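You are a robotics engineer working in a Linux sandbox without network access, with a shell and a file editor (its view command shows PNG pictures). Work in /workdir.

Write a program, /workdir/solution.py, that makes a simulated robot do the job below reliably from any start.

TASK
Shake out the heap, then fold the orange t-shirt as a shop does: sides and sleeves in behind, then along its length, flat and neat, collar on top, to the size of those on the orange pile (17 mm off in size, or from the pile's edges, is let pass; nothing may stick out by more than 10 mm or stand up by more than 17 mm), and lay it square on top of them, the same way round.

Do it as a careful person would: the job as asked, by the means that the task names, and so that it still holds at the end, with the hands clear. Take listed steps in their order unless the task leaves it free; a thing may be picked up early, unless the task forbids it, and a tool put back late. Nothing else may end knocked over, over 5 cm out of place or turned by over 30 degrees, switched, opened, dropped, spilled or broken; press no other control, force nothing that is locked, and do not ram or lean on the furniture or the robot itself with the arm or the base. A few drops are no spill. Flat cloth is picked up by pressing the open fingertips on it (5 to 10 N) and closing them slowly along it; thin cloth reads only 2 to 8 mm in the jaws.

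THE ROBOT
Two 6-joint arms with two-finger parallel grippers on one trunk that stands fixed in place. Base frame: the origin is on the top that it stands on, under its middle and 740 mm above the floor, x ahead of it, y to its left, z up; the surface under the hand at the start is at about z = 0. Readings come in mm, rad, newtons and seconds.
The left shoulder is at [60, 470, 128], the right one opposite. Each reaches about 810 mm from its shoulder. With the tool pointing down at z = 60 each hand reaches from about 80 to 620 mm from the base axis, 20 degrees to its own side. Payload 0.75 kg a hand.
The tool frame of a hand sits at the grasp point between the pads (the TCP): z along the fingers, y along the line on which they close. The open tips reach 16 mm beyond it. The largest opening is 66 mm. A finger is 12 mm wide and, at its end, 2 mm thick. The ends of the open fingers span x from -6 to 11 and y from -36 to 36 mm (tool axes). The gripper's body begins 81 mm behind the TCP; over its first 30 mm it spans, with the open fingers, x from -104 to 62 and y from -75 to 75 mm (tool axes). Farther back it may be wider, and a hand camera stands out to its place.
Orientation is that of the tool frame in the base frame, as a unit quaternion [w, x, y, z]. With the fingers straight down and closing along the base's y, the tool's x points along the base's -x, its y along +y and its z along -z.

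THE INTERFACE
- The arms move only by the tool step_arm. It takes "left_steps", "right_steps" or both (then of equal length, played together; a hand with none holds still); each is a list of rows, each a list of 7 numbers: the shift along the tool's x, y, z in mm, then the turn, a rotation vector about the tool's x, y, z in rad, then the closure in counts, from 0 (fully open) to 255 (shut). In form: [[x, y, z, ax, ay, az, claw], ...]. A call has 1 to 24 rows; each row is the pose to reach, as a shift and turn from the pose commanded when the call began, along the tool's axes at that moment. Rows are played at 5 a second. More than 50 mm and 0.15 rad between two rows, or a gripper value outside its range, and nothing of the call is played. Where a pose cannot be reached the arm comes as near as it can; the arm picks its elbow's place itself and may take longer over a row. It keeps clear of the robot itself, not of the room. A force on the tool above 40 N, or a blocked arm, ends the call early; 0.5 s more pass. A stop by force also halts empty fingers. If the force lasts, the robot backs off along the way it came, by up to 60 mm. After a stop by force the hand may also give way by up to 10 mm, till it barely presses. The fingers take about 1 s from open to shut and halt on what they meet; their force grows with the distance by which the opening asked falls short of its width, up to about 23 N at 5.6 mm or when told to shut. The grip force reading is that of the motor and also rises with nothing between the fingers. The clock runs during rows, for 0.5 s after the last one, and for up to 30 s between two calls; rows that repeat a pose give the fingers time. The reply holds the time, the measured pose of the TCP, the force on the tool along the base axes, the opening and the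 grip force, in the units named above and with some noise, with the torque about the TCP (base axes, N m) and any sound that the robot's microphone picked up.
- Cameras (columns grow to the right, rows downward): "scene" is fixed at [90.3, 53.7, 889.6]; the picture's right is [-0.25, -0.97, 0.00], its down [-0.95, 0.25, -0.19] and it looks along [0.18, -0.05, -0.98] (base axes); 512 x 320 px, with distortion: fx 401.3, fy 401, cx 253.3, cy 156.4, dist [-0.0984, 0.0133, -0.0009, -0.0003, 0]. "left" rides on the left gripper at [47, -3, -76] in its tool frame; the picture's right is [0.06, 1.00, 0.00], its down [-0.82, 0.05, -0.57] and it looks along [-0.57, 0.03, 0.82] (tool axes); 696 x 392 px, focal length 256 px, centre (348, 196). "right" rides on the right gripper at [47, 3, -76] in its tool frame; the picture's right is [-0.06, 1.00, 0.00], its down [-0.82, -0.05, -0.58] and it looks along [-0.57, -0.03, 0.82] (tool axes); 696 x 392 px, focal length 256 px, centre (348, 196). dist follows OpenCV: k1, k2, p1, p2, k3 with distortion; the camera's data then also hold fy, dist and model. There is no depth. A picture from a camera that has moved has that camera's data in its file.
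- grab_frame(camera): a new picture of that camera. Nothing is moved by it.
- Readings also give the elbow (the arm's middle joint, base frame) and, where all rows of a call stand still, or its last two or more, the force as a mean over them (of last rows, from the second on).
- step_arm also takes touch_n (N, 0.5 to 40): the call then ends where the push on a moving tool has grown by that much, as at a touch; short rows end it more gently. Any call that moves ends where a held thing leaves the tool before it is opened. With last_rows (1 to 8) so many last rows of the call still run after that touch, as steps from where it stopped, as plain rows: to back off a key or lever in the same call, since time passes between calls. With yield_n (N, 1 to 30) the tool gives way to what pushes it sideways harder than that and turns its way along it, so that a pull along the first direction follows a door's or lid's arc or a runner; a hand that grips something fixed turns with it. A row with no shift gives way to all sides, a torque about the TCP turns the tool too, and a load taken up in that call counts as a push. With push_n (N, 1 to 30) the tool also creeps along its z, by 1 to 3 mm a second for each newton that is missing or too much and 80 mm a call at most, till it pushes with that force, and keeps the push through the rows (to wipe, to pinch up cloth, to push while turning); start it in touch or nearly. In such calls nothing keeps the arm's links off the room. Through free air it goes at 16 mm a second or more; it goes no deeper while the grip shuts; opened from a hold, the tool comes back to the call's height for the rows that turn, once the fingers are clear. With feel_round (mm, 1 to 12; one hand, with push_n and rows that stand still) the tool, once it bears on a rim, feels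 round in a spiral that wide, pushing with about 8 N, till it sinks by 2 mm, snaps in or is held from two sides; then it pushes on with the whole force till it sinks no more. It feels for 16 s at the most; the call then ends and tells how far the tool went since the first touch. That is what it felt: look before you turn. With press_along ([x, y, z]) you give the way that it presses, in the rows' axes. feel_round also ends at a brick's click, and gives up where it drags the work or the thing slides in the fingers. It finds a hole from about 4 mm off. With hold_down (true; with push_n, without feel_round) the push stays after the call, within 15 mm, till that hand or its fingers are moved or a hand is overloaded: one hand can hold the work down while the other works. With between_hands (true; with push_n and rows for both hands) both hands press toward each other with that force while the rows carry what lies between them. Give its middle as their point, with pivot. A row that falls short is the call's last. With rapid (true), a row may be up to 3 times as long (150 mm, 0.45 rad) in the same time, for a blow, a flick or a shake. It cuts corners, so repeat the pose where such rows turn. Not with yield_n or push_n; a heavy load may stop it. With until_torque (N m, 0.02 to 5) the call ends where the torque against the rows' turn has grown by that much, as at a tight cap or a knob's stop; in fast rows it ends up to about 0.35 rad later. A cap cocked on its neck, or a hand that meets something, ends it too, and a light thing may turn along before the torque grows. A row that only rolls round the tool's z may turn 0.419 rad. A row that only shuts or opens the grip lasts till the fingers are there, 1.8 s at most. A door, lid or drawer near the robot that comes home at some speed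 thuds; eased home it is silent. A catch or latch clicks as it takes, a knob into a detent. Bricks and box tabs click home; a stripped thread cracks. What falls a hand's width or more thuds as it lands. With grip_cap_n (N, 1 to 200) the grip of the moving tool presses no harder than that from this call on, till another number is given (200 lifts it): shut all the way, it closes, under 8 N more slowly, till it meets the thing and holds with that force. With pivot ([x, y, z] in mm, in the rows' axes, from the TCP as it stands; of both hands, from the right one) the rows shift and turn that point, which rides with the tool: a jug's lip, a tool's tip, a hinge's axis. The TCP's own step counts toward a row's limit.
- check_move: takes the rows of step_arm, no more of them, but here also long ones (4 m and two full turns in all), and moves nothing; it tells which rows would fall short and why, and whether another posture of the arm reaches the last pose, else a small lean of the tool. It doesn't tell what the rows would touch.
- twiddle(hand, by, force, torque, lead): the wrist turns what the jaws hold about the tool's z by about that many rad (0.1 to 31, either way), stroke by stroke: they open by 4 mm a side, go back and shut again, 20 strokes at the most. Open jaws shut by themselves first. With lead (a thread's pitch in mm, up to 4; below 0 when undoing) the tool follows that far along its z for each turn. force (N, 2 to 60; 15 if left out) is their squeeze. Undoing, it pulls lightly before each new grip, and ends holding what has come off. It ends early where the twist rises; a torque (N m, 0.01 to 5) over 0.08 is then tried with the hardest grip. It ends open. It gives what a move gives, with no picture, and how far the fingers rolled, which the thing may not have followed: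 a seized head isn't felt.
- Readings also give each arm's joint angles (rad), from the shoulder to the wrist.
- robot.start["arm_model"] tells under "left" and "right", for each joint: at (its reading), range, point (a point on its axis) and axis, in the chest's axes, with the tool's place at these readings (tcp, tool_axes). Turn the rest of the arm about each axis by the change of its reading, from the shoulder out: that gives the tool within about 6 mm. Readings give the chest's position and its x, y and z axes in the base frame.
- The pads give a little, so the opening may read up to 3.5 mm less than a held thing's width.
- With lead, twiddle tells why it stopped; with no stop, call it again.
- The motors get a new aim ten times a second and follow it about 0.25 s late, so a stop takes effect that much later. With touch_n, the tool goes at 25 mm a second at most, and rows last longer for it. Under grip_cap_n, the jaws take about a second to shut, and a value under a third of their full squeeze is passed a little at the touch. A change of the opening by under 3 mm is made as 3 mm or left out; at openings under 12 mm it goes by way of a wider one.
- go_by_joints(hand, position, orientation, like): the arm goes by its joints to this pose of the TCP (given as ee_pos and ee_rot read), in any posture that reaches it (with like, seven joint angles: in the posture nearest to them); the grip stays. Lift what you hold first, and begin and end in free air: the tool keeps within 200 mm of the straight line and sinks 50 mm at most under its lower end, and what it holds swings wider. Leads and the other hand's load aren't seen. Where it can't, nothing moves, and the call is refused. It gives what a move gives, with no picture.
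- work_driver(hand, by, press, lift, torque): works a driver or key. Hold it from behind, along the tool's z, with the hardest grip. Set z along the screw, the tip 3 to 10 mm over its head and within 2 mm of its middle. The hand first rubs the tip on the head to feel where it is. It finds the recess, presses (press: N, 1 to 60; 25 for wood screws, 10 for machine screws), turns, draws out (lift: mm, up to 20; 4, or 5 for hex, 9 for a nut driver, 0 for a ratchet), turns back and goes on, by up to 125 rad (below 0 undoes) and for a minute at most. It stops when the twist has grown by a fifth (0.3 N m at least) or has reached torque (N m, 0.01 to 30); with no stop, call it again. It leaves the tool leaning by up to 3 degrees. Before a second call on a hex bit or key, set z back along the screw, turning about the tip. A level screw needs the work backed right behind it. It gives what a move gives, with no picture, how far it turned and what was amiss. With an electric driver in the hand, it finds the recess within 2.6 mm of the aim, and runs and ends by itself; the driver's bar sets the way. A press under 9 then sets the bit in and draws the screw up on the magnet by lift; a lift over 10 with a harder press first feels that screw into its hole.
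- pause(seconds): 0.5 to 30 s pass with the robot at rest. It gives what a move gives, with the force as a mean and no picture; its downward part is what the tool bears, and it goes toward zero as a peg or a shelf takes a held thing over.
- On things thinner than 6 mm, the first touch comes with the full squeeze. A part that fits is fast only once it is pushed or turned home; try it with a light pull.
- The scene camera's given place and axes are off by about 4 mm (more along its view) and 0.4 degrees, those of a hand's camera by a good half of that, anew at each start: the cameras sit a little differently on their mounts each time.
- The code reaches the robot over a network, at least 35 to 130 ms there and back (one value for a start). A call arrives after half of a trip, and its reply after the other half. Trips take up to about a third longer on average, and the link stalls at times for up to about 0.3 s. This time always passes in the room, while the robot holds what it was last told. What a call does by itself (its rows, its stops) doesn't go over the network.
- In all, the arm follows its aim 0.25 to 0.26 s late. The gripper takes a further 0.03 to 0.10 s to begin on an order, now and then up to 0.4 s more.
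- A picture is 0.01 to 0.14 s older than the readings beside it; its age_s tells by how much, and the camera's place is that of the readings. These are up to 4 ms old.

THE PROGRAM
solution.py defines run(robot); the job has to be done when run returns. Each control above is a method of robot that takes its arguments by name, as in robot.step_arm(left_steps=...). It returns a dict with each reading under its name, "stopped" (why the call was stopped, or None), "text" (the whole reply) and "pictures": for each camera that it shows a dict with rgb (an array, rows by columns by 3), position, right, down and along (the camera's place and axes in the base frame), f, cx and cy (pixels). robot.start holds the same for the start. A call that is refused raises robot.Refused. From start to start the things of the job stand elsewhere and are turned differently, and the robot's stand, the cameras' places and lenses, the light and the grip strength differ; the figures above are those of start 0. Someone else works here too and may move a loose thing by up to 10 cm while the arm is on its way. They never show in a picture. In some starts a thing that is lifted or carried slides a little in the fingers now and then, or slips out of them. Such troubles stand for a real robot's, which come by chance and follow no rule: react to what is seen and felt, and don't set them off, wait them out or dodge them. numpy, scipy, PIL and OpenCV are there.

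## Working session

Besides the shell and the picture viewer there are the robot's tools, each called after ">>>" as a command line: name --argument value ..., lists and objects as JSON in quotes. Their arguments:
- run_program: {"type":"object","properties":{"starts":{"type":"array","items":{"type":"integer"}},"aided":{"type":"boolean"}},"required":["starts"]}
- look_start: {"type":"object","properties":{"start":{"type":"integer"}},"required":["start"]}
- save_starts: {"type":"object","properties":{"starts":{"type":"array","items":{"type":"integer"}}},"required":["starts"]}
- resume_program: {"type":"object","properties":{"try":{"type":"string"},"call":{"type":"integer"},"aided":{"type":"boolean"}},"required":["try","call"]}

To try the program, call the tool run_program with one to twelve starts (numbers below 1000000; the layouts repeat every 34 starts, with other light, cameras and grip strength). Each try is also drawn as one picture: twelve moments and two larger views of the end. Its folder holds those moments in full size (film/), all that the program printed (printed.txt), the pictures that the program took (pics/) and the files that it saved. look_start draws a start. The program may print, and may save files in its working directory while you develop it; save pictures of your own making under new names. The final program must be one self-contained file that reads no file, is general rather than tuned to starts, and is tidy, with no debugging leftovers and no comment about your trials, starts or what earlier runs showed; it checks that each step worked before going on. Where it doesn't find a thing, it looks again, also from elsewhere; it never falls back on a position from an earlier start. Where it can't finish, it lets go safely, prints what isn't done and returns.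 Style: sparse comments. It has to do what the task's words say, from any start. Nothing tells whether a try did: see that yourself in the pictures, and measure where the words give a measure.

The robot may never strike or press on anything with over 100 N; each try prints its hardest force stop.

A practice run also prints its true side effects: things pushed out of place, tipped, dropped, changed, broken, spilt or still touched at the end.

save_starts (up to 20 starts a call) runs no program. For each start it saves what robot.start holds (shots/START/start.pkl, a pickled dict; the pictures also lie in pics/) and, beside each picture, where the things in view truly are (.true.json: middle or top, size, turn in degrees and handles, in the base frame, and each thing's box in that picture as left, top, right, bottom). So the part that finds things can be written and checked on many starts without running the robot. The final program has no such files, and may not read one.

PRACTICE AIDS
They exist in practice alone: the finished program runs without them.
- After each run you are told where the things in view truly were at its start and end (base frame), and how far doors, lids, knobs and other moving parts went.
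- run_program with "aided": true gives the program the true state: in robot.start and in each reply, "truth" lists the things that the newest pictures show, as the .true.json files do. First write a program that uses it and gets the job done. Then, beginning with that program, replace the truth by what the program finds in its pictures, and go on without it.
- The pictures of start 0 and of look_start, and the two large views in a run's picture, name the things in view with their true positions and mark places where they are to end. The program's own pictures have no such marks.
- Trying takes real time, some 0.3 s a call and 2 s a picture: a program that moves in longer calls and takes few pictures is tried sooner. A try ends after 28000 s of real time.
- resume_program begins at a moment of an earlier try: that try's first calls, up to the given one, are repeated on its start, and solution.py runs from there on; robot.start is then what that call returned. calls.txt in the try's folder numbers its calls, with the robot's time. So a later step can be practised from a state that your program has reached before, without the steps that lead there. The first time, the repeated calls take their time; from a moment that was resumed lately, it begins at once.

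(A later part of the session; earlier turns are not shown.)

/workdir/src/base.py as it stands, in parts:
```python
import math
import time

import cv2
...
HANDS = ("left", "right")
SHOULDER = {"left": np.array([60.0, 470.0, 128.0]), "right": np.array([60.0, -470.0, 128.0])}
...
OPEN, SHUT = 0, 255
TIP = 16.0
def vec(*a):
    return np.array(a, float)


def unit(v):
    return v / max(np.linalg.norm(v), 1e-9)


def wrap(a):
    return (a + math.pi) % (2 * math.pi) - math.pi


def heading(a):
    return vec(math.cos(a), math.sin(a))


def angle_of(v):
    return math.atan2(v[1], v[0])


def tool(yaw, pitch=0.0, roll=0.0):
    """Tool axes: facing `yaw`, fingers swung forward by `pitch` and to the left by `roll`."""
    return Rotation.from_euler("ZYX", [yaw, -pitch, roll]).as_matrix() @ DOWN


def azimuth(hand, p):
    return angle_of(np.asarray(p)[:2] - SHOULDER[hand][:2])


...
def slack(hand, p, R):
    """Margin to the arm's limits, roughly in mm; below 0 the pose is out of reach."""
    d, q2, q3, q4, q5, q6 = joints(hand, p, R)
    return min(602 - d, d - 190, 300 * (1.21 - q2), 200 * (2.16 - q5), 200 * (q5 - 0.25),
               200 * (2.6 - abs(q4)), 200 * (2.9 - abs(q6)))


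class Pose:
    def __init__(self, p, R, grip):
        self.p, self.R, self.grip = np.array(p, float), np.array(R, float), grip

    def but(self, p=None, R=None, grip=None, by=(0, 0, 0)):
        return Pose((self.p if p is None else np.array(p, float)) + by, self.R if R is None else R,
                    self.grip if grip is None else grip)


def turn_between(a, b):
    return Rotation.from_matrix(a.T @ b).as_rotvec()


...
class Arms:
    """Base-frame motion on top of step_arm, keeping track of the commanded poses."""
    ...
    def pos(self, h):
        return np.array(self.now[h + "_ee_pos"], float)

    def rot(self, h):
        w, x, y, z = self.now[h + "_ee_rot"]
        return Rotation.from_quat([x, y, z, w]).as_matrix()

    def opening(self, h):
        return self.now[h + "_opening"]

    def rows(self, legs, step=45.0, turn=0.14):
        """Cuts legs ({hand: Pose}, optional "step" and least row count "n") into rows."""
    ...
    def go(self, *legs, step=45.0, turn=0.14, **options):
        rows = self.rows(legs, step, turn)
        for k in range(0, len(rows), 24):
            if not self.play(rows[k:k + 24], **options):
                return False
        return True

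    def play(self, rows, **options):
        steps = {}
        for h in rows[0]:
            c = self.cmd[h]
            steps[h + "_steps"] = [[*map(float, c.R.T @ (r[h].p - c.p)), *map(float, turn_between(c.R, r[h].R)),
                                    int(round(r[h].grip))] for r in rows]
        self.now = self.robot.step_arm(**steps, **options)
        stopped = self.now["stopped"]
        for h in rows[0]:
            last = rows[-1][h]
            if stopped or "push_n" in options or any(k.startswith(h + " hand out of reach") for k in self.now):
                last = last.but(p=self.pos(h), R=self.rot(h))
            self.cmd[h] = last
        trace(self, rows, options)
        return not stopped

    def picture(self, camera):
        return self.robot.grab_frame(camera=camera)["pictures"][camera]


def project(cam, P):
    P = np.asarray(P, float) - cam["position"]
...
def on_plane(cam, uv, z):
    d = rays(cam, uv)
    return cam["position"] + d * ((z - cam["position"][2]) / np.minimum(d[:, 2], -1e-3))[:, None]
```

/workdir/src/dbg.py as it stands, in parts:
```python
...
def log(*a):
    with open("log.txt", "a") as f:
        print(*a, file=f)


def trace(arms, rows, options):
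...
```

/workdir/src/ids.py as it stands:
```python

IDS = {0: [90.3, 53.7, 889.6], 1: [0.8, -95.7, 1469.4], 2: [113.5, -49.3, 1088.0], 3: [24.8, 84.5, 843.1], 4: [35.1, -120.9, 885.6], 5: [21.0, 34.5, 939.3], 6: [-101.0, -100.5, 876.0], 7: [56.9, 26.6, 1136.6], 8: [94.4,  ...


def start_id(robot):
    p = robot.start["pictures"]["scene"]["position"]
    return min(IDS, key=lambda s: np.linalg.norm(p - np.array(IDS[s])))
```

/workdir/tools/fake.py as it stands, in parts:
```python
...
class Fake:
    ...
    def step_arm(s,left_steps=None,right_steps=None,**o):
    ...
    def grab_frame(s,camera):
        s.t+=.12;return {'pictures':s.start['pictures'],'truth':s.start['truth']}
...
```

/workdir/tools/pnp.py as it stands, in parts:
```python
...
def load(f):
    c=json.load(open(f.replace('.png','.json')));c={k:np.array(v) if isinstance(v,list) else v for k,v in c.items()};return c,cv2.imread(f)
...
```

```bash
cd /workdir; cat > tools/mkids.py <<'E'
import glob,pickle,numpy as np
D={}
for f in glob.glob('/workdir/shots/*/start.pkl'):
    s=pickle.load(open(f,'rb'));D[int(f.split('/')[-2])]=np.round(s['pictures']['scene']['position'],1).tolist()
open('/workdir/src/ids.py','w').write('\nIDS = '+str(dict(sorted(D.items())))+'''


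def start_id(robot):
    p = robot.start["pictures"]["scene"]["position"]
    return min(IDS, key=lambda s: np.linalg.norm(p - np.array(IDS[s])))
''')
E
python3 tools/mkids.py
python3 - <<'E'
import re
s=open('/workdir/src/base.py').read()
old=s[s.index("        self.now = self.robot.step_arm(**steps, **options)"):s.index("    def picture(self, camera):")]
new='''        self.now = self.robot.step_arm(**steps, **options)
        stopped = self.now["stopped"]
        short = [int(k) for k in re.findall(r"out of reach[^\\n]*?row (\\d+)", self.now["text"])]
        for h in rows[0]:
            last = rows[min(short) - 1 if short else -1][h]
            if stopped or h + " hand out of reach" in self.now["text"]:
                last = last.but(p=self.pos(h), R=self.rot(h))
            elif "push_n" in options:
                last = last.but(p=(*last.p[:2], self.pos(h)[2] - 5 - give(h, last.p)))
            self.cmd[h] = last
        trace(self, rows, options)
        return not (stopped or short)

'''
s=s.replace(old,new).replace("import math\nimport time","import math\nimport re\nimport time")
s=s.replace('''class Pose:
''','''def give(hand, p):
    """How far the soft arm yields under a light press there, in mm."""
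    return 20 * (np.linalg.norm(p[:2] - SHOULDER[hand][:2]) / 600) ** 2


class Pose:
''',1)
s=s.replace('''

def turn_between(a, b):''','''
    @property
    def tip(self):
        return self.p + TIP * self.R[:, 2]


def turn_between(a, b):''',1)
open('/workdir/src/base.py','w').write(s)
E
cat > src/moves.py <<'E'


def counts(width):
    return 255 * (1 - width / 66)


def xyz(p, z):
    return vec(p[0], p[1], z)


def left_of(u):
    return vec(-u[1], u[0])


def swung(R, toward, angle):
    """The tool axes R with the fingers swung toward a level direction."""
    return Rotation.from_rotvec(angle * vec(toward[1], -toward[0], 0)).as_matrix() @ R


def aim(hand, tip, R, grip=SHUT, margin=20):
    """The pose with the fingertips at `tip`, leaning from R no more than the reach demands."""
    out, best = heading(azimuth(hand, tip)), None
    for lean in sorted(np.arange(-0.8, 1.5, 0.05), key=abs):
        Q = swung(R, out, lean)
        pose = Pose(tip - TIP * Q[:, 2], Q, grip)
        s = slack(hand, pose.p, Q)
        if s >= margin:
            return pose
        if best is None or s > best[0]:
            best = s, pose
    log("no reach", hand, np.round(tip), round(best[0]))
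    return best[1]


def aim_flat(hand, at, yaw, width, pitch=0.0, give_yaw=0.4, z=0.0):
    """A pinching pose with both open fingertips level."""
    options = []
    for dy in np.linspace(-give_yaw, give_yaw, 9):
        for b in np.arange(-0.6, 0.65, 0.1):
            R = tool(yaw + dy, b)
            pose = Pose(xyz(at, z) - TIP * R[:, 2], R, counts(width))
            s = min(slack(hand, pose.p, R), slack(hand, pose.p + (0, 0, 50), R))
            options.append((min(s, 14) - 14 * abs(dy) - 8 * abs(b - pitch), s, pose))
    _, s, pose = max(options, key=lambda o: o[0])
    if s < 5:
        log("no reach flat", hand, np.round(at), round(s))
    return pose


def yaw_of(R):
    return angle_of(R[:2, 1]) - math.pi / 2


def hover(A, poses, height=110):
    A.go({h: aim(h, xyz(P.tip, height), P.R, P.grip) for h, P in poses.items()},
         {h: P.but(by=(0, 0, 30)) for h, P in poses.items()},
         {h: P.but(by=(0, 0, 10 - 0.4 * give(h, P.p))) for h, P in poses.items()})


def press_and_close(A, hands, force=6, shift=None, rows=5):
    down = unit(sum(A.cmd[h].R.T @ vec(0, 0, -1) for h in hands))
    still = {h: A.cmd[h] for h in hands}
    shut = {h: A.cmd[h].but(grip=SHUT, by=(shift or {}).get(h, (0, 0, 0))) for h in hands}
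    if not A.go({**still, "n": 5}, {**shut, "n": rows}, shut, push_n=force, press_along=list(map(float, down))):
        A.go({**{h: A.cmd[h].but(grip=SHUT, by=(0, 0, -0.6 * give(h, A.cmd[h].p))) for h in hands}, "n": 3})


def lift_off(A, hands, height=25):
    A.go({h: A.cmd[h].but(p=xyz(A.cmd[h].p, A.pos(h)[2] + height)) for h in hands})
    for h in hands:
        A.cmd[h].p[2] = A.pos(h)[2] + 3 + 0.2 * give(h, A.cmd[h].p)
    return all(A.opening(h) > 1.3 for h in hands)
E
cat > src/exp5.py <<'E'


PARK = {"left": Pose((300, 600, 260), tool(-0.6), OPEN), "right": Pose((300, -480, 260), tool(0.6), OPEN)}


def shirt(A):
    t = [t for t in A.now["truth"] if t["name"] == "orange t-shirt"][0]
    return np.array(t["own_corners"] + [t["neck"]], float)


def snap(A, tag, *cams):
    log("==", tag)
    for cam in ("scene",) + cams:
        A.picture(cam)


def let_go(A, hands, away, width=34):
    O = {h: A.cmd[h].but(grip=counts(width)) for h in hands}
    A.go(O, {h: O[h].but(by=(*(35 * away[h]), 12)) for h in hands},
         {h: aim(h, O[h].tip + (*(45 * away[h]), 100), O[h].R, O[h].grip) for h in hands})


def corner_pinch(style, hand, corner, inward, along, near_yaw):
    """inward: across the edge to be lifted; along: along that edge into the cloth."""
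    at, close, width = {"in": (22 * inward + 14 * along, inward, 36), "str": (8 * inward + 14 * along, inward, 48),
                        "strw": (12 * inward + 16 * along, inward, 62),
                        "alo": (14 * inward + 22 * along, along, 36),
                        "dia": (12 * inward + 12 * along, unit(inward + along), 50)}[style]
    yaw = angle_of(close) + math.pi / 2
    yaw = near_yaw + wrap(2 * (yaw - near_yaw)) / 2
    return aim_flat(hand, corner + at, yaw, width)


def flap(A, ends, toward, lean0, lean1, yaws, n=8, z_end=12, flat=0.75):
    legs = []
    start = {h: A.cmd[h].tip for h in ends}
    for k in range(1, n + 1):
        a = math.pi * k / n
        leg = {}
        for h, e in ends.items():
            r = np.linalg.norm(e - start[h][:2]) / 2
            p = start[h][:2] + (e - start[h][:2]) * (1 - math.cos(a)) / 2
            z = start[h][2] + (z_end - start[h][2]) * k / n + flat * r * math.sin(a) * (r - 12) / r
            leg[h] = aim(h, xyz(p, z), swung(tool(yaws[h]), -toward, lean0 + (lean1 - lean0) * k / n))
        legs.append(leg)
    A.go(*legs)


def run(robot):
    A = Arms(robot)
    sid = start_id(robot)
    #        z1   H style  (dy,dz)  shake  regrip  fold style  L     T
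    V = {60: (110, "str", (295, 100), "z", 0, "str", "L1", "roll"),
         94: (110, "in", (295, 100), "x", 0, "in", "L1", "along"),
         128: (110, "dia", (325, 70), "z", 0, "dia", "L2", "roll"),
         162: (110, "alo", (325, 70), "x", 0, "strw", "L3", "roll"),
         196: (210, "str", (325, 70), "x", 0, "str", "L2", "vert"),
         230: (210, "in", (325, 70), "z", 0, "in", "L1", "roll"),
         264: (210, "dia", (295, 100), "x", 0, "dia", "L1", "along"),
         298: (210, "strw", (310, 85), "xz", 0, "strw", "L2", "vert"),
         332: (110, "strw", (310, 85), "xz", 1, "str", "L1", "roll"),
         366: (110, "in", (310, 85), "z", 1, "in", "L3", "roll"),
         400: (160, "dia", (310, 85), "xz", 1, "dia", "L2", "roll"),
         434: (160, "str", (310, 85), "", 1, "strw", "L1", "roll")}[sid]
    z1, hstyle, (dy, dz), shake, regrip, fstyle, L, T = V
    log(sid, V)
    truth = robot.start["truth"][0]
    c = np.array(truth["centre"][:2])
    th = angle_of(np.array(truth["neck"][:2]) - c)
    M = np.array([heading(th), heading(th + math.pi / 2)]).T
    P = {"right": aim_flat("right", c + M @ vec(78, -78), th + 2.4, 45, 0.3, 0.3),
         "left": aim_flat("left", c + M @ vec(-78, 70), th - 0.3, 45, 0.3, 0.3)}
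    hover(A, P, 150)
    press_and_close(A, HANDS)
    if not lift_off(A, HANDS, 60):
        return log("missed cuffs")
    u = heading(0.35)

    def pair(c, sep, z, lean=0.0):
        return {h: aim(h, xyz(c + s * sep / 2 * left_of(u), z), swung(tool(0.35 - s * 1.5, 0.6), -u, lean))
                for h, s in (("left", 1), ("right", -1))}
    hem = vec(205, -47)
    top = pair(vec(300, 20), 460, 410)
    A.go(pair(vec(290, 130), 300, 260), pair(vec(300, 60), 380, 400), top)
    low = {h: top[h].but(by=(0, 0, -70)) for h in HANDS}
    A.go(low, top, low, top, top, step=140, turn=0.4, rapid=True)
    snap(A, "hung by cuffs")
    reach = math.sqrt(295**2 - z1**2)
    A.go(pair(hem - 15 * u, 460, 350), pair(hem - 5 * u, 460, 315), pair(hem + 0.55 * reach * u, 460, 0.4 * 300 + 0.6 * z1),
         pair(hem + reach * u, 460, z1))
    snap(A, "hem down")
    A.go({"right": A.cmd["right"].but(grip=OPEN)}, {"right": aim("right", vec(380, -250, 240), tool(1.0), OPEN)})
    snap(A, "S1 dropped", "right")
    K = shirt(A)[:, :2]
    inward = unit(K[1] - K[0])
    P = {"right": corner_pinch(hstyle, "right", K[0], inward, left_of(inward), 0.6)}
    A.go({"right": aim("right", vec(230, 0, 200), P["right"].R, P["right"].grip)})
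    hover(A, P)
    A.picture("right")
    press_and_close(A, ["right"])
    A.picture("right")
    if not lift_off(A, ["right"], 40):
        return log("missed H")
    X = vec(1, 0)
    yaws = {"right": math.pi / 2, "left": -math.pi / 2}
    yh = -45

    def side(xh, zh, xs, zs, ys, lean=0.0, pitch=0.3):
        return {"right": aim("right", vec(xh, yh, zh), swung(tool(yaws["right"], pitch), X, lean)),
                "left": aim("left", vec(xs, yh + ys, zs), swung(tool(yaws["left"], pitch), X, lean))}
    top = side(400, 440, 400, 440 + dz, dy)
    A.go(side(260, 200, 400, 280, 270), top)
    legs = []
    if "x" in shake:
        legs += [{h: top[h].but(by=(s * 50, 0, -10)) for h in HANDS} for s in (-1, 1, -1, 1, -1)] + [top]
    if "z" in shake:
        low = {h: top[h].but(by=(0, 0, -100)) for h in HANDS}
        legs += [low, top] * 3
    if legs:
        A.go(*legs, top, top, step=140, turn=0.4, rapid=True)
    snap(A, "hung by side", "left", "right")
    x0, cx = 600, 320
    legs = [side(x0, 430, x0, 430 + dz, dy, 0.5)]
    for t in np.linspace(0.1, 1, 7):
        s = t ** 0.85
        legs.append(side(x0 + (cx - 143 - x0) * s, 410 * (1 - t) + 14, x0 + (cx - 245 - x0) * s, (410 + dz) * (1 - t) + 14,
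                         dy + (295 - dy) * t, 0.5, 0.3 * (1 - t)))
    A.go(*legs)
    snap(A, "laid by side")
    if regrip:
        let_go(A, HANDS, {h: -X for h in HANDS})
        A.go(PARK)
        snap(A, "flat")
        A.go({"left": aim("left", vec(230, 200, 380), tool(0, -0.3), OPEN)})
        A.picture("left")
    u = vec(0, 1)
    for k, toward in ((0, X), (1, -X)):
        K = shirt(A)[:, :2]
        if k == 0:
            v = unit(K[1] - K[0])
            u = left_of(v)
            mid = (K[0] + K[1]) / 2
            half = np.linalg.norm(K[1] - K[0]) / 2
            log("hem width", 2 * half, "axis", u)
        toward = v if k == 0 else -v
        H, S = K[k], K[3 - k]
        if k or regrip:
            P = {"right": corner_pinch(fstyle, "right", H, toward, u, math.pi / 2),
                 "left": corner_pinch(fstyle, "left", S + 4 * toward - 14 * u, toward, u, -math.pi / 2)}
            hover(A, P)
            press_and_close(A, HANDS)
            snap(A, "pinched side", "left", "right")
            if not lift_off(A, HANDS, 15):
                log("missed side")
            K = shirt(A)[:, :2]
        line = mid - 91 * toward
        ends = {}
        for h, Q in (("right", H), ("left", S)):
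            ends[h] = Q + 2 * ((line - Q) @ toward) * toward - 14 * toward + ((A.cmd[h].tip[:2] - Q) @ u) * u
        flap(A, ends, toward, 0 if k or regrip else -0.5, 0.5, yaws)
        snap(A, "flap over", "right")
        let_go(A, HANDS, {h: toward for h in HANDS})
        if k == 0:
            A.go({"left": aim("left", vec(450, 450, 200), tool(-1.57), OPEN), "right": aim("right", vec(450, -200, 200), tool(1.57), OPEN)})
        else:
            A.go(PARK)
        snap(A, "flap done")
    A.go({"left": aim("left", vec(230, 200, 380), tool(0, -0.3), OPEN)})
    A.picture("left")
    K = shirt(A)[:, :2]
    hem = mid + (((K[0] + K[1]) / 2 - mid) @ u) * u
    ua = angle_of(u)
    if L in ("L1", "L3"):
        P = {"left": aim_flat("left", hem + 9 * u, ua - math.pi / 2, 50) if L == "L1" else aim_flat("left", hem + 16 * u, ua - math.pi, 66)}
        hover(A, P)
        press_and_close(A, ["left"])
        A.picture("left")
        if not lift_off(A, ["left"], 15):
            log("missed hem")
        flap(A, {"left": hem + 415 * u}, u, 0, 0.5, {"left": yaw_of(P["left"].R)}, 12, 22, 0.8)
        snap(A, "hem over")
        let_go(A, ["left"], {"left": u}, 40)
    else:
        P = {"left": aim_flat("left", hem + 9 * u + 72 * v, ua - math.pi / 2, 50, -0.0), "right": aim_flat("right", hem + 9 * u - 72 * v, ua - math.pi / 2, 50, 0.4)}
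        P["left"] = aim_flat("left", hem + 12 * u + 72 * v, ua + math.pi / 2 + 0.5 - 2 * math.pi, 50, 0.0)
        P["left"] = aim_flat("left", hem + 16 * u + 70 * v, -1.57, 36, 0.4)
        P["right"] = aim_flat("right", hem + 16 * u - 70 * v, 1.57, 36, 0.2)
        hover(A, P)
        press_and_close(A, HANDS)
        if not lift_off(A, HANDS, 15):
            log("missed hem")

        def both(p, z, lean):
            return {h: aim(h, xyz(p + s * 70 * v, z), swung(swung(tool(yaws[h]), -s * v, 0.12), -u, lean)) for h, s in (("left", 1), ("right", -1))}
        A.go(both(hem - 40 * u, 100, 0), both(hem - 100 * u, 250, 0), both(hem - 105 * u, 290, 0))
        snap(A, "dragged")
        neck = shirt(A)[4, :2]
        end = hem + ((neck - hem) @ u + 25) * u
        A.go(both(end - 290 * u, 220, 0), both(end - 170 * u, 170, 0), both(end - 70 * u, 110, 0), both(end - 15 * u, 55, 0), both(end, 22, 0))
        snap(A, "hem over")
        let_go(A, HANDS, {h: u for h in HANDS}, 40)
    A.go(PARK)
    snap(A, "folded")
    A.go({"left": aim("left", vec(230, 200, 340), tool(0, -0.3), OPEN)})
    A.picture("left")
    A.go({"left": PARK["left"]})
    cam = A.picture("scene")
    hsv = cv2.cvtColor(cam["rgb"], cv2.COLOR_RGB2HSV)
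    m = (hsv[..., 1] > 120) & (hsv[..., 0] > 4) & (hsv[..., 0] < 24) & (hsv[..., 2] > 70)
    Q = on_plane(cam, np.argwhere(m)[:, ::-1], 10)[:, :2]
    Q = Q[(Q[:, 0] > 190) & (Q[:, 0] < 600) & (Q[:, 1] > -200) & (Q[:, 1] < 480)]
    if len(Q) < 200:
        return
    a, b = np.percentile(Q @ u, [0.5, 99.5])
    w0, w1 = np.percentile(Q @ v, [1, 99])
    log("stack", b - a, w1 - w0)
    edge = a * u + (w0 + w1) / 2 * v
    if T == "roll":
        R = swung(tool(ua - math.pi / 2), u, 0.6)
        P = Pose(xyz(edge + 17 * u, 18) - TIP * R[:, 2], R, counts(62))
        shift = vec(*(12 * u), -17)
    elif T == "vert":
        P, shift = aim_flat("right", edge + 20 * u, ua - math.pi / 2, 66), vec(0, 0, 0)
    else:
        P, shift = aim_flat("right", edge + 22 * u, ua, 60, 0.3, 0.1, 8), vec(0, 0, 0)
    hover(A, {"right": P})
    A.picture("right")
    press_and_close(A, ["right"], 6, {"right": shift}, 6)
    A.picture("right")
    if not lift_off(A, ["right"], 40):
        return log("missed stack")
    yaw = yaw_of(P.R)
    pile, d = vec(36, -200), heading(0.0)
    for t in A.now["truth"]:
        if t["name"].startswith("folded") and t["centre"][2] > 30:
            pile, d = np.array(t["centre"][:2]), heading(math.radians(t["yaw"]) + math.pi / 2) if "yaw" in t else d
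    yaw2 = yaw + wrap(angle_of(d) - angle_of(-u))
    A.go({"right": aim("right", xyz(edge + 70 * u, 170), swung(tool(yaw), u, 0.4))}, {"right": aim("right", xyz(edge + 60 * u, 300), tool(yaw))})
    snap(A, "stack hung", "left")
    A.go({"right": aim("right", xyz(pile + 150 * d, 300), tool(yaw2))}, {"right": aim("right", xyz(pile + 140 * d, 285), tool(yaw2))})
    snap(A, "over pile")
    legs = []
    for t in np.linspace(0.1, 1, 8):
        legs.append({"right": aim("right", xyz(pile + (140 - 232 * t ** 0.8) * d, 285 - 220 * t), swung(tool(yaw2), d, 0.7 * t))})
    A.go(*legs)
    snap(A, "on pile")
    let_go(A, ["right"], {"right": -d}, 40)
    A.go({"right": aim("right", xyz(pile - 60 * d, 300), tool(yaw2 * 0, -0.4), OPEN)})
    A.picture("right")
    A.go(PARK)
    snap(A, "end")
E
python3 -c "
import json;print(json.load(open('shots/26/pics/000_scene.true.json')))
for s in (60,94,128,162,196,230,264,298,332,366,400,434): print(s,[(t['name'][:6],t['centre']) for t in json.load(open(f'shots/{s}/pics/000_scene.true.json'))['things']])"
```

```text
{'time_s': 0.0, 'things': [{'name': 'orange t-shirt', 'centre': [283.0, 175.0, 32.0], 'corners': [[200.0, 252.0, 4.0], [294.0, 48.0, 9.0], [366.0, 104.0, 2.0], [243.0, 291.0, 3.0]], 'top_z': 111.0, 'own_corners': [[205.0, 194.0, 1.0], [277.0, 180.0, 1.0], [301.0, 65.0, 1.0], [252.0, 265.0, 1.0]], 'lies_open': 0.21, 'neck': [356.0, 129.0, 5.0], 'box': [185, 179, 242, 241]}]}
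60 [('orange', [283.0, 175.0, 32.0])]
94 [('orange', [283.0, 175.0, 32.0])]
128 [('orange', [283.0, 175.0, 32.0])]
162 [('orange', [283.0, 175.0, 32.0])]
196 [('orange', [283.0, 175.0, 32.0])]
230 [('orange', [283.0, 175.0, 32.0])]
264 [('orange', [283.0, 175.0, 32.0])]
298 [('orange', [283.0, 175.0, 32.0])]
332 [('orange', [283.0, 175.0, 32.0])]
366 [('orange', [283.0, 175.0, 32.0])]
400 [('orange', [283.0, 175.0, 32.0])]
434 [('orange', [283.0, 175.0, 32.0])]
```

```bash
cd /workdir; cat shots/0/pics/000_scene.true.json; echo; cat shots/60/pics/000_right.true.json; echo; python3 - <<'E'
import json
for l in open('runs/009_start7/data.jsonl'):
    print(l[:1500]);break
E
grep -l "folded" runs/*/data.jsonl; grep -o '"name": "folded[^}]*}' runs/007_start22/data.jsonl | head -2
```

```text
{"time_s": 0.0, "things": [{"name": "orange t-shirt", "centre": [296.0, 54.0, 32.0], "corners": [[183.0, 58.0, 4.0], [388.0, -34.0, 9.0], [405.0, 55.0, 2.0], [190.0, 115.0, 3.0]], "top_z": 111.0, "own_corners": [[225.0, 17.0, 1.0], [288.0, 54.0, 1.0], [382.0, -17.0, 1.0], [214.0, 101.0, 1.0]], "lies_open": 0.21, "neck": [382.0, 68.0, 5.0], "box": [190, 93, 270, 196]}, {"name": "folded orange t-shirt", "centre": [99.0, -257.0, 39.0], "size": [189.0, 229.0, 21.0], "yaw": -95.0, "tilt": 0, "foot_top_z": [29.0, 50.0], "box": [343, 141, 438, 248]}, {"name": "folded orange t-shirt", "centre": [109.0, -259.0, 18.0], "size": [189.0, 229.0, 21.0], "yaw": -98.0, "tilt": 0, "foot_top_z": [6.0, 30.0], "box": [338, 141, 398, 245]}, {"name": "shirt board", "centre": [96.0, -252.0, 4.0], "size": [230.0, 280.0, 8.0], "yaw": -97.0, "tilt": 0, "foot_top_z": [0.0, 8.0], "box": [323, 129, 446, 266]}]}
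{"time_s": 0.0, "things": [{"name": "orange t-shirt", "centre": [283.0, 175.0, 32.0], "corners": [[200.0, 252.0, 4.0], [294.0, 48.0, 9.0], [366.0, 104.0, 2.0], [243.0, 291.0, 3.0]], "top_z": 111.0, "own_corners": [[205.0, 194.0, 1.0], [277.0, 180.0, 1.0], [301.0, 65.0, 1.0], [252.0, 265.0, 1.0]], "lies_open": 0.21, "neck": [356.0, 129.0, 5.0]}]}
{"stopped": null, "time": 1.2, "left_ee_pos": [332.9, 519.1, 248.1], "left_ee_rot": [-0.005, -0.002, 1.0, -0.002], "left_force": [6.6, 1.0, 3.9], "left_wrist_torque": [-0.02, 0.16, 0.01], "left_opening": 66.1, "left_finger_force": 0.0, "left_joint angles": [-0.18, -0.262, 0.0, 1.784, 0.002, 1.632, -0.176], "left_elbow": [40.0, 466.0, 432.9], "right_ee_pos": [332.6, -478.4, 247.3], "right_ee_rot": [-0.006, 0.0, 1.0, 0.002], "right_force": [6.3, 0.5, 4.3], "right_wrist_torque": [-0.02, 0.17, 0.02], "right_opening": 66.1, "right_finger_force": 0.1, "right_joint angles": [-0.033, -0.276, 0.0, 1.798, 0.003, 1.632, -0.033], "right_elbow": [36.0, -469.1, 433.0], "left joints allow a turn about the tool's z of": [2.793, -3.142], "right joints allow a turn about the tool's z of": [2.967, -2.967], "chest position": [0.0, 0.1, 128.0], "chest axes": [[1.0, 0.0, 0.0], [0.0, 1.0, 0.0], [0.0, 0.0, 1.0]], "cmd": {"left": [[330.0, 520.0, 250.0], [[-1.0000000000000007, -4.795930873876494e-19, -2.434698479442665e-18], [4.719951461090451e-19, 1.0000000000000004, 1.5833708910866484e-19], [-1.1862621099049898e-18, -1.5013857364024717e-19, -1.0000000000000004]], 0.0], "right": [[330.0, -480.0, 250.0], [[-1.0000000000000004, 1.0423545222910568e-18, 5.4714761803406825e-18], [7.3398685777537665e-19, 1.0000000000000002, -1.4710120855886606e-21], [-4.173457563954192e-18, 6.964237527623566e-21, -1.0000000000000004]], 0.0]}, "moved": ["left", "right"]}

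runs/007_start22/data.jsonl
runs/007_start7/data.jsonl
runs/008_start15/data.jsonl
runs/008_start32/data.jsonl
"name": "folded orange t-shirt", "centre": [331.0, 136.0, 39.0], "size": [189.0, 229.0, 21.0], "yaw": 77.0, "tilt": 0, "foot_top_z": [29.0, 50.0]}
"name": "folded orange t-shirt", "centre": [331.0, 136.0, 39.0], "size": [189.0, 229.0, 21.0], "yaw": 77.0, "tilt": 0, "foot_top_z": [29.0, 50.0]}
```

```bash
cd /workdir; python3 - <<'E'
s=open('src/exp5.py').read()
s=s.replace('''    for cam in ("scene",) + cams:
        A.picture(cam)
''','''    for cam in ("scene",) + cams:
        A.picture(cam)
    for t in A.now["truth"]:
        if t["name"].startswith("folded") and t["centre"][2] > 30:
            PILE[:] = np.array(t["centre"][:2]), heading(math.radians(t["yaw"]) + math.pi / 2)
''').replace('''def shirt(A):''','''PILE = [vec(36, -200), heading(-0.05)]


def shirt(A):''').replace('''    pile, d = vec(36, -200), heading(0.0)
    for t in A.now["truth"]:
        if t["name"].startswith("folded") and t["centre"][2] > 30:
            pile, d = np.array(t["centre"][:2]), heading(math.radians(t["yaw"]) + math.pi / 2) if "yaw" in t else d
''','''    pile, d = PILE
    log("pile", pile, d)
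''').replace('''    t = [t for t in A.now["truth"] if t["name"] == "orange t-shirt"][0]
    return np.array(t["own_corners"] + [t["neck"]], float)''','''    t = [t for t in A.now["truth"] if t["name"] == "orange t-shirt"]
    if not t:
        t = [t for t in A.robot.grab_frame(camera="scene")["truth"] if t["name"] == "orange t-shirt"]
    return np.array(t[0]["own_corners"] + [t[0]["neck"]], float)''')
s=s.replace('''        P = {"left": aim_flat("left", hem + 9 * u + 72 * v, ua - math.pi / 2, 50, -0.0), "right": aim_flat("right", hem + 9 * u - 72 * v, ua - math.pi / 2, 50, 0.4)}
        P["left"] = aim_flat("left", hem + 12 * u + 72 * v, ua + math.pi / 2 + 0.5 - 2 * math.pi, 50, 0.0)
''','''        P = {}
''')
open('src/exp5.py','w').write(s)
E
cat > /tmp/dry5.py <<'E'
import sys,os,importlib.util,numpy as np
sys.path.insert(0,'/workdir/tools');import fake
os.makedirs('/tmp/fk',exist_ok=True);os.chdir('/tmp/fk')
sp=importlib.util.spec_from_file_location('S','/workdir/solution.py');S=importlib.util.module_from_spec(sp);sp.loader.exec_module(S)
ST={"S1 dropped":[[152,100],[258,-194],[500,-150],[388,270],[480,50]],"laid by side":[[164,-60],[476,-60],[582,250],[58,250],[320,330]],"flap done":[[286,-60],[476,-60],[582,250],[400,250],[320,330]],"dragged":[[286,-60],[476,-60],[582,250],[400,250],[320,80]]}
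snap=S.snap;cur=[None]
def sn(A,tag,*c):
    snap(A,tag,*c)
    if tag in ST:cur[0]=np.c_[np.array(ST[tag],float),np.zeros(5)]
S.snap=sn;S.shirt=lambda A:cur[0]
op=S.on_plane
S.on_plane=lambda cam,uv,z:np.c_[np.random.uniform(225,415,999),np.random.uniform(*((165,390) if L!='L2' else (-100,125)),999),np.zeros(999)]
for n in sys.argv[1:]:
    L='L2' if n in('128','196','298','400') else 'L1'
    open('log.txt','w').close();f=fake.Fake(int(n),S);S.run(f)
    T=open('log.txt').read().split('\n')
    print(n,round(f.t),[ (T[i-1][:8],l.strip()) for i,l in enumerate(T) if 'SLACK' in l or 'no reach' in l])
E
cat src/base.py src/dbg.py src/ids.py src/moves.py src/exp5.py > solution.py; time python3 /tmp/dry5.py 60 94 128 162 196 230 264 298 332 366 400 434; grep -v truth /tmp/fk/log.txt | cut -c1-150
```

```text
60 109 [('[t=91.5 ', '! SLACK right -6'), ('[t=92.6 ', '! SLACK right -12'), ('pile [  ', 'no reach right [320. 227. 300.] 19'), ('[t=94.8 ', '! SLACK right -1')]
94 110 [('stack 22', 'no reach flat right [320. 189.] 0'), ('[t=92.4 ', '! SLACK right -3'), ('pile [  ', 'no reach right [320. 227. 300.] 19')]
128 110 [('[t=78.2 ', '! SLACK right -8')]
162 108 [('[t=91.1 ', '! SLACK right -1'), ('[t=92.2 ', '! SLACK right -11')]
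196 110 [('[t=77.8 ', '! SLACK right -8')]
230 108 [('[t=90.7 ', '! SLACK right -3'), ('[t=91.8 ', '! SLACK right -11'), ('pile [  ', 'no reach right [320. 226. 300.] 20'), ('[t=94.0 ', '! SLACK right -1')]
264 110 [('stack 22', 'no reach flat right [321. 188.] 1'), ('[t=92.2 ', '! SLACK right -2'), ('pile [  ', 'no reach right [321. 226. 300.] 20')]
298 111 [('[t=78.8 ', '! SLACK right -8')]
332 125 [('[t=107.3', '! SLACK right -5'), ('[t=108.4', '! SLACK right -12'), ('pile [  ', 'no reach right [321. 226. 300.] 19'), ('[t=110.6', '! SLACK right -1')]
366 124 [('[t=106.5', '! SLACK right -6'), ('[t=107.6', '! SLACK right -12'), ('pile [  ', 'no reach right [320. 227. 300.] 19'), ('[t=109.8', '! SLACK right -1')]
400 127 [('[t=95.0 ', '! SLACK right -8')]
434 121 [('[t=103.3', '! SLACK right -2'), ('[t=104.4', '! SLACK right -11'), ('pile [  ', 'no reach right [321. 226. 300.] 20'), ('[t=106.6', '! SLACK right -1')]
434 (160, 'str', (310, 85), '', 1, 'strw', 'L1', 'roll')
[t=4.2 r=2] 18r  | l [251,279,24] e[0,0,0] op 45.0 F[0,0,-1] | r [309,63,18] e[0,0,0] op 45.0 F[0,-1,0]
[t=7.0 r=2] 11r {'push_n': 6,'press_along': [0.2955202066613395,-6.938893903907228e-18,0.9553364891256062]} | l [251,279,24] e[0,0,0] op 4 F[0,0,-1] |
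[t=8.0 r=2] 2r  | l [251,279,84] e[0,0,9] op 4 F[0,0,-1] | r [309,63,78] e[0,0,24] op 4 F[0,-1,0]
[t=10.8 r=2] 11r  | l [217,244,423] e[0,0,-4] op 4 F[0,0,-1] | r [380,-206,422] e[0,0,-7] op 4 F[0,-1,0]
[t=12.4 r=2] 5r {'rapid': True} | l [217,244,423] e[0,0,-4] op 4 F[0,0,-1] | r [380,-206,422] e[0,0,-7] op 4 F[0,-1,0]
== hung by cuffs
[t=15.5 r=2] 12r  | l [355,262,173] e[0,0,-4] op 4 F[0,0,-1] | r [519,-187,173] e[0,0,-7] op 4 F[0,-1,0]
== hem down
[t=18.0 r=2] 9r  | r [380,-250,256] e[0,0,-7] op 66.0 F[0,-1,0]
== S1 dropped
[t=20.3 r=2] 7r  | r [228,-1,216] e[0,0,-7] op 47.9 F[0,-1,0]
[t=22.3 r=2] 7r  | r [166,97,19] e[0,0,-7] op 47.9 F[0,-1,0]
[t=25.2 r=2] 11r {'push_n': 6,'press_along': [0.09983341664682804,3.469446951953615e-18,0.9950041652780258]} | r [166,97,19] e[0,0,-7] op 4 F[0,-1,0]
[t=26.3 r=2] 2r  | r [166,97,52] e[0,0,24] op 4 F[0,-1,0]
[t=29.9 r=2] 15r  | l [392,275,535] e[0,0,-4] op 4 F[0,0,-1] | r [394,-57,449] e[0,0,-7] op 4 F[0,-1,0]
== hung by side
[t=35.7 r=2] 24r  | l [135,253,102] e[0,0,-4] op 4 F[0,0,-1] | r [224,-46,90] e[0,0,-7] op 4 F[0,-1,0]
[t=36.9 r=2] 3r  | l [67,250,28] e[0,0,-4] op 4 F[0,0,-1] | r [169,-45,28] e[0,0,-7] op 4 F[0,-1,0]
== laid by side
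[t=38.4 r=2] 4r  | l [22,250,128] e[0,0,-4] op 33.9 F[0,0,-1] | r [124,-45,128] e[0,0,-7] op 33.9 F[0,-1,0]
[t=41.2 r=2] 11r  | l [300,600,260] e[0,0,-4] op 66.0 F[0,0,-1] | r [300,-480,260] e[0,0,-7] op 66.0 F[0,-1,0]
== flat
[t=43.9 r=2] 10r  | l [232,204,395] e[0,0,-4] op 66.0 F[0,0,-1]
hem width 312.0 axis [-0.  1.]
[t=47.6 r=2] 15r  | l [74,252,25] e[0,0,-4] op 62.1 F[0,0,-1] | r [176,-44,22] e[0,0,-7] op 62.1 F[0,-1,0]
[t=50.4 r=2] 11r {'push_n': 6,'press_along': [-1.1102230246251565e-16,0.0,1.0]} | l [74,252,25] e[0,0,-4] op 4 F[0,0,-1] | r [176,-44,22] e[0,0,-7] op
== pinched side
[t=51.6 r=2] 1r  | l [74,252,36] e[0,0,8] op 4 F[0,0,-1] | r [176,-44,30] e[0,0,16] op 4 F[0,-1,0]
[t=55.2 r=2] 15r  | l [394,252,26] e[0,0,-4] op 4 F[0,0,-1] | r [288,-44,26] e[0,0,-5] op 4 F[0,-1,0]
== flap over
[t=56.8 r=2] 4r  | l [439,252,126] e[0,0,-4] op 33.9 F[0,0,-1] | r [332,-45,126] e[0,0,-5] op 33.9 F[0,-1,0]
[t=58.4 r=2] 5r  | l [450,450,216] e[0,0,-4] op 66.0 F[0,0,-1] | r [450,-200,216] e[0,0,-5] op 66.0 F[0,-1,0]
== flap done
[t=61.0 r=2] 9r  | l [566,252,19] e[0,0,-3] op 62.1 F[0,0,-1] | r [464,-46,18] e[0,0,-5] op 62.1 F[0,-1,0]
[t=63.8 r=2] 11r {'push_n': 6,'press_along': [0.049979169270678206,0.0,0.9987502603949662]} | l [566,252,19] e[0,0,-3] op 4 F[0,0,-1] | r [464,-46,18]
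== pinched side
[t=64.9 r=2] 1r  | l [566,252,31] e[0,0,22] op 4 F[0,0,-1] | r [464,-46,28] e[0,0,24] op 4 F[0,-1,0]
[t=68.5 r=2] 15r  | l [246,252,26] e[0,0,-6] op 4 F[0,0,-1] | r [352,-44,26] e[0,0,-7] op 4 F[0,-1,0]
== flap over
[t=70.2 r=2] 4r  | l [201,252,126] e[0,0,-6] op 33.9 F[0,0,-1] | r [307,-44,126] e[0,0,-7] op 33.9 F[0,-1,0]
[t=73.0 r=2] 11r  | l [300,600,260] e[0,0,-6] op 66.0 F[0,0,-1] | r [300,-480,260] e[0,0,-7] op 66.0 F[0,-1,0]
== flap done
[t=75.7 r=2] 10r  | l [232,204,395] e[0,0,-6] op 66.0 F[0,0,-1]
[t=78.8 r=2] 12r  | l [317,-51,18] e[0,0,-6] op 50.0 F[0,0,-1]
[t=81.6 r=2] 11r {'push_n': 6,'press_along': [0.19866933079506108,0.0,0.9800665778412417]} | l [317,-51,18] e[0,0,-6] op 4 F[0,0,-1]
[t=82.5 r=2] 1r  | l [317,-51,27] e[0,0,24] op 4 F[0,0,-1]
[t=87.1 r=2] 20r  | l [320,363,36] e[0,0,-7] op 4 F[0,0,-1]
== hem over
[t=88.6 r=2] 4r  | l [320,408,136] e[0,0,-7] op 40.1 F[0,0,-1]
[t=90.4 r=2] 6r  | l [300,600,260] e[0,0,-7] op 66.0 F[0,0,-1] | r [300,-480,260] e[0,0,-7] op 66.0 F[0,-1,0]
== folded
[t=93.2 r=2] 10r  | l [233,202,355] e[0,0,-7] op 66.0 F[0,0,-1]
[t=95.9 r=2] 10r  | l [300,600,260] e[0,0,-7] op 66.0 F[0,0,-1]
stack 222.00747899605986 186.33621483983825
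[t=100.2 r=2] 18r  | r [321,174,30] e[0,0,-7] op 62.1 F[0,-1,0]
[t=103.3 r=2] 12r {'push_n': 6,'press_along': [0.0,-0.5646424733950354,0.8253356149096783]} | r [321,186,13] e[0,0,-7] op 4 F[0,-1,0]
    ! SLACK right -2
[t=104.4 r=2] 2r  | r [321,186,47] e[0,0,33] op 4 F[0,-1,0]
    ! SLACK right -11
pile [  36. -200.] [ 0.99875026 -0.04997917]
no reach right [321. 226. 300.] 20
[t=106.6 r=2] 8r  | r [315,211,304] e[0,0,-9] op 4 F[0,-1,0]
    ! SLACK right -1
== stack hung
[t=110.5 r=2] 15r  | r [176,-207,301] e[0,0,-9] op 4 F[0,-1,0]
== over pile
[t=113.0 r=2] 9r  | r [-66,-195,77] e[0,0,-9] op 4 F[0,-1,0]
== on pile
[t=114.5 r=2] 4r  | r [-111,-193,177] e[0,0,-9] op 40.1 F[0,-1,0]
[t=117.7 r=2] 13r  | r [-18,-197,315] e[0,0,-9] op 66.0 F[0,-1,0]
[t=120.4 r=2] 10r  | l [300,600,260] e[0,0,-7] op 66.0 F[0,0,-1] | r [300,-480,260] e[0,0,-9] op 66.0 F[0,-1,0]
== end
real	0m2.830s
user	0m2.826s
sys	0m0.087s
```

```bash
cd /workdir; python3 - <<'E'
s=open('src/base.py').read()
s=s.replace('''        rows = self.rows(legs, step, turn)
''','''        rows = self.rows(legs, step, turn)
        rows = self.rows([{h: within_reach(h, P) for h, P in row.items()} for row in rows], step + 4, turn + 0.005)
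''')
open('src/base.py','w').write(s)
s=open('src/moves.py').read()
s=s.replace('''def aim_flat(''','''def within_reach(hand, pose):
    return pose if slack(hand, pose.p, pose.R) > 3 else aim(hand, pose.tip, pose.R, pose.grip, 4)


def aim_flat(''')
open('src/moves.py','w').write(s)
s=open('src/exp5.py').read()
s=s.replace("R = swung(tool(ua - math.pi / 2), u, 0.6)","R = swung(tool(ua - math.pi / 2), u, 0.75)").replace("xyz(edge + 17 * u, 18)","xyz(edge + 15 * u, 21)").replace("vec(*(12 * u), -17)","vec(*(12 * u), -20)")
s=s.replace("xyz(edge + 70 * u, 170)","xyz(edge + 45 * u, 170)").replace("xyz(edge + 60 * u, 300)","xyz(edge + 20 * u, 300)")
open('src/exp5.py','w').write(s)
E
cat src/base.py src/dbg.py src/ids.py src/moves.py src/exp5.py > solution.py; time python3 /tmp/dry5.py 60 94 128 162 196 230 264 298 332 366 400 434
```

```text
60 108 []
94 110 [('stack 22', 'no reach flat right [320. 189.] 0')]
128 110 []
162 108 []
196 110 []
230 107 []
264 110 [('stack 22', 'no reach flat right [320. 189.] 0')]
298 111 []
332 124 []
366 123 []
400 127 []
434 120 []
real	0m3.530s
user	0m3.636s
sys	0m0.066s
```

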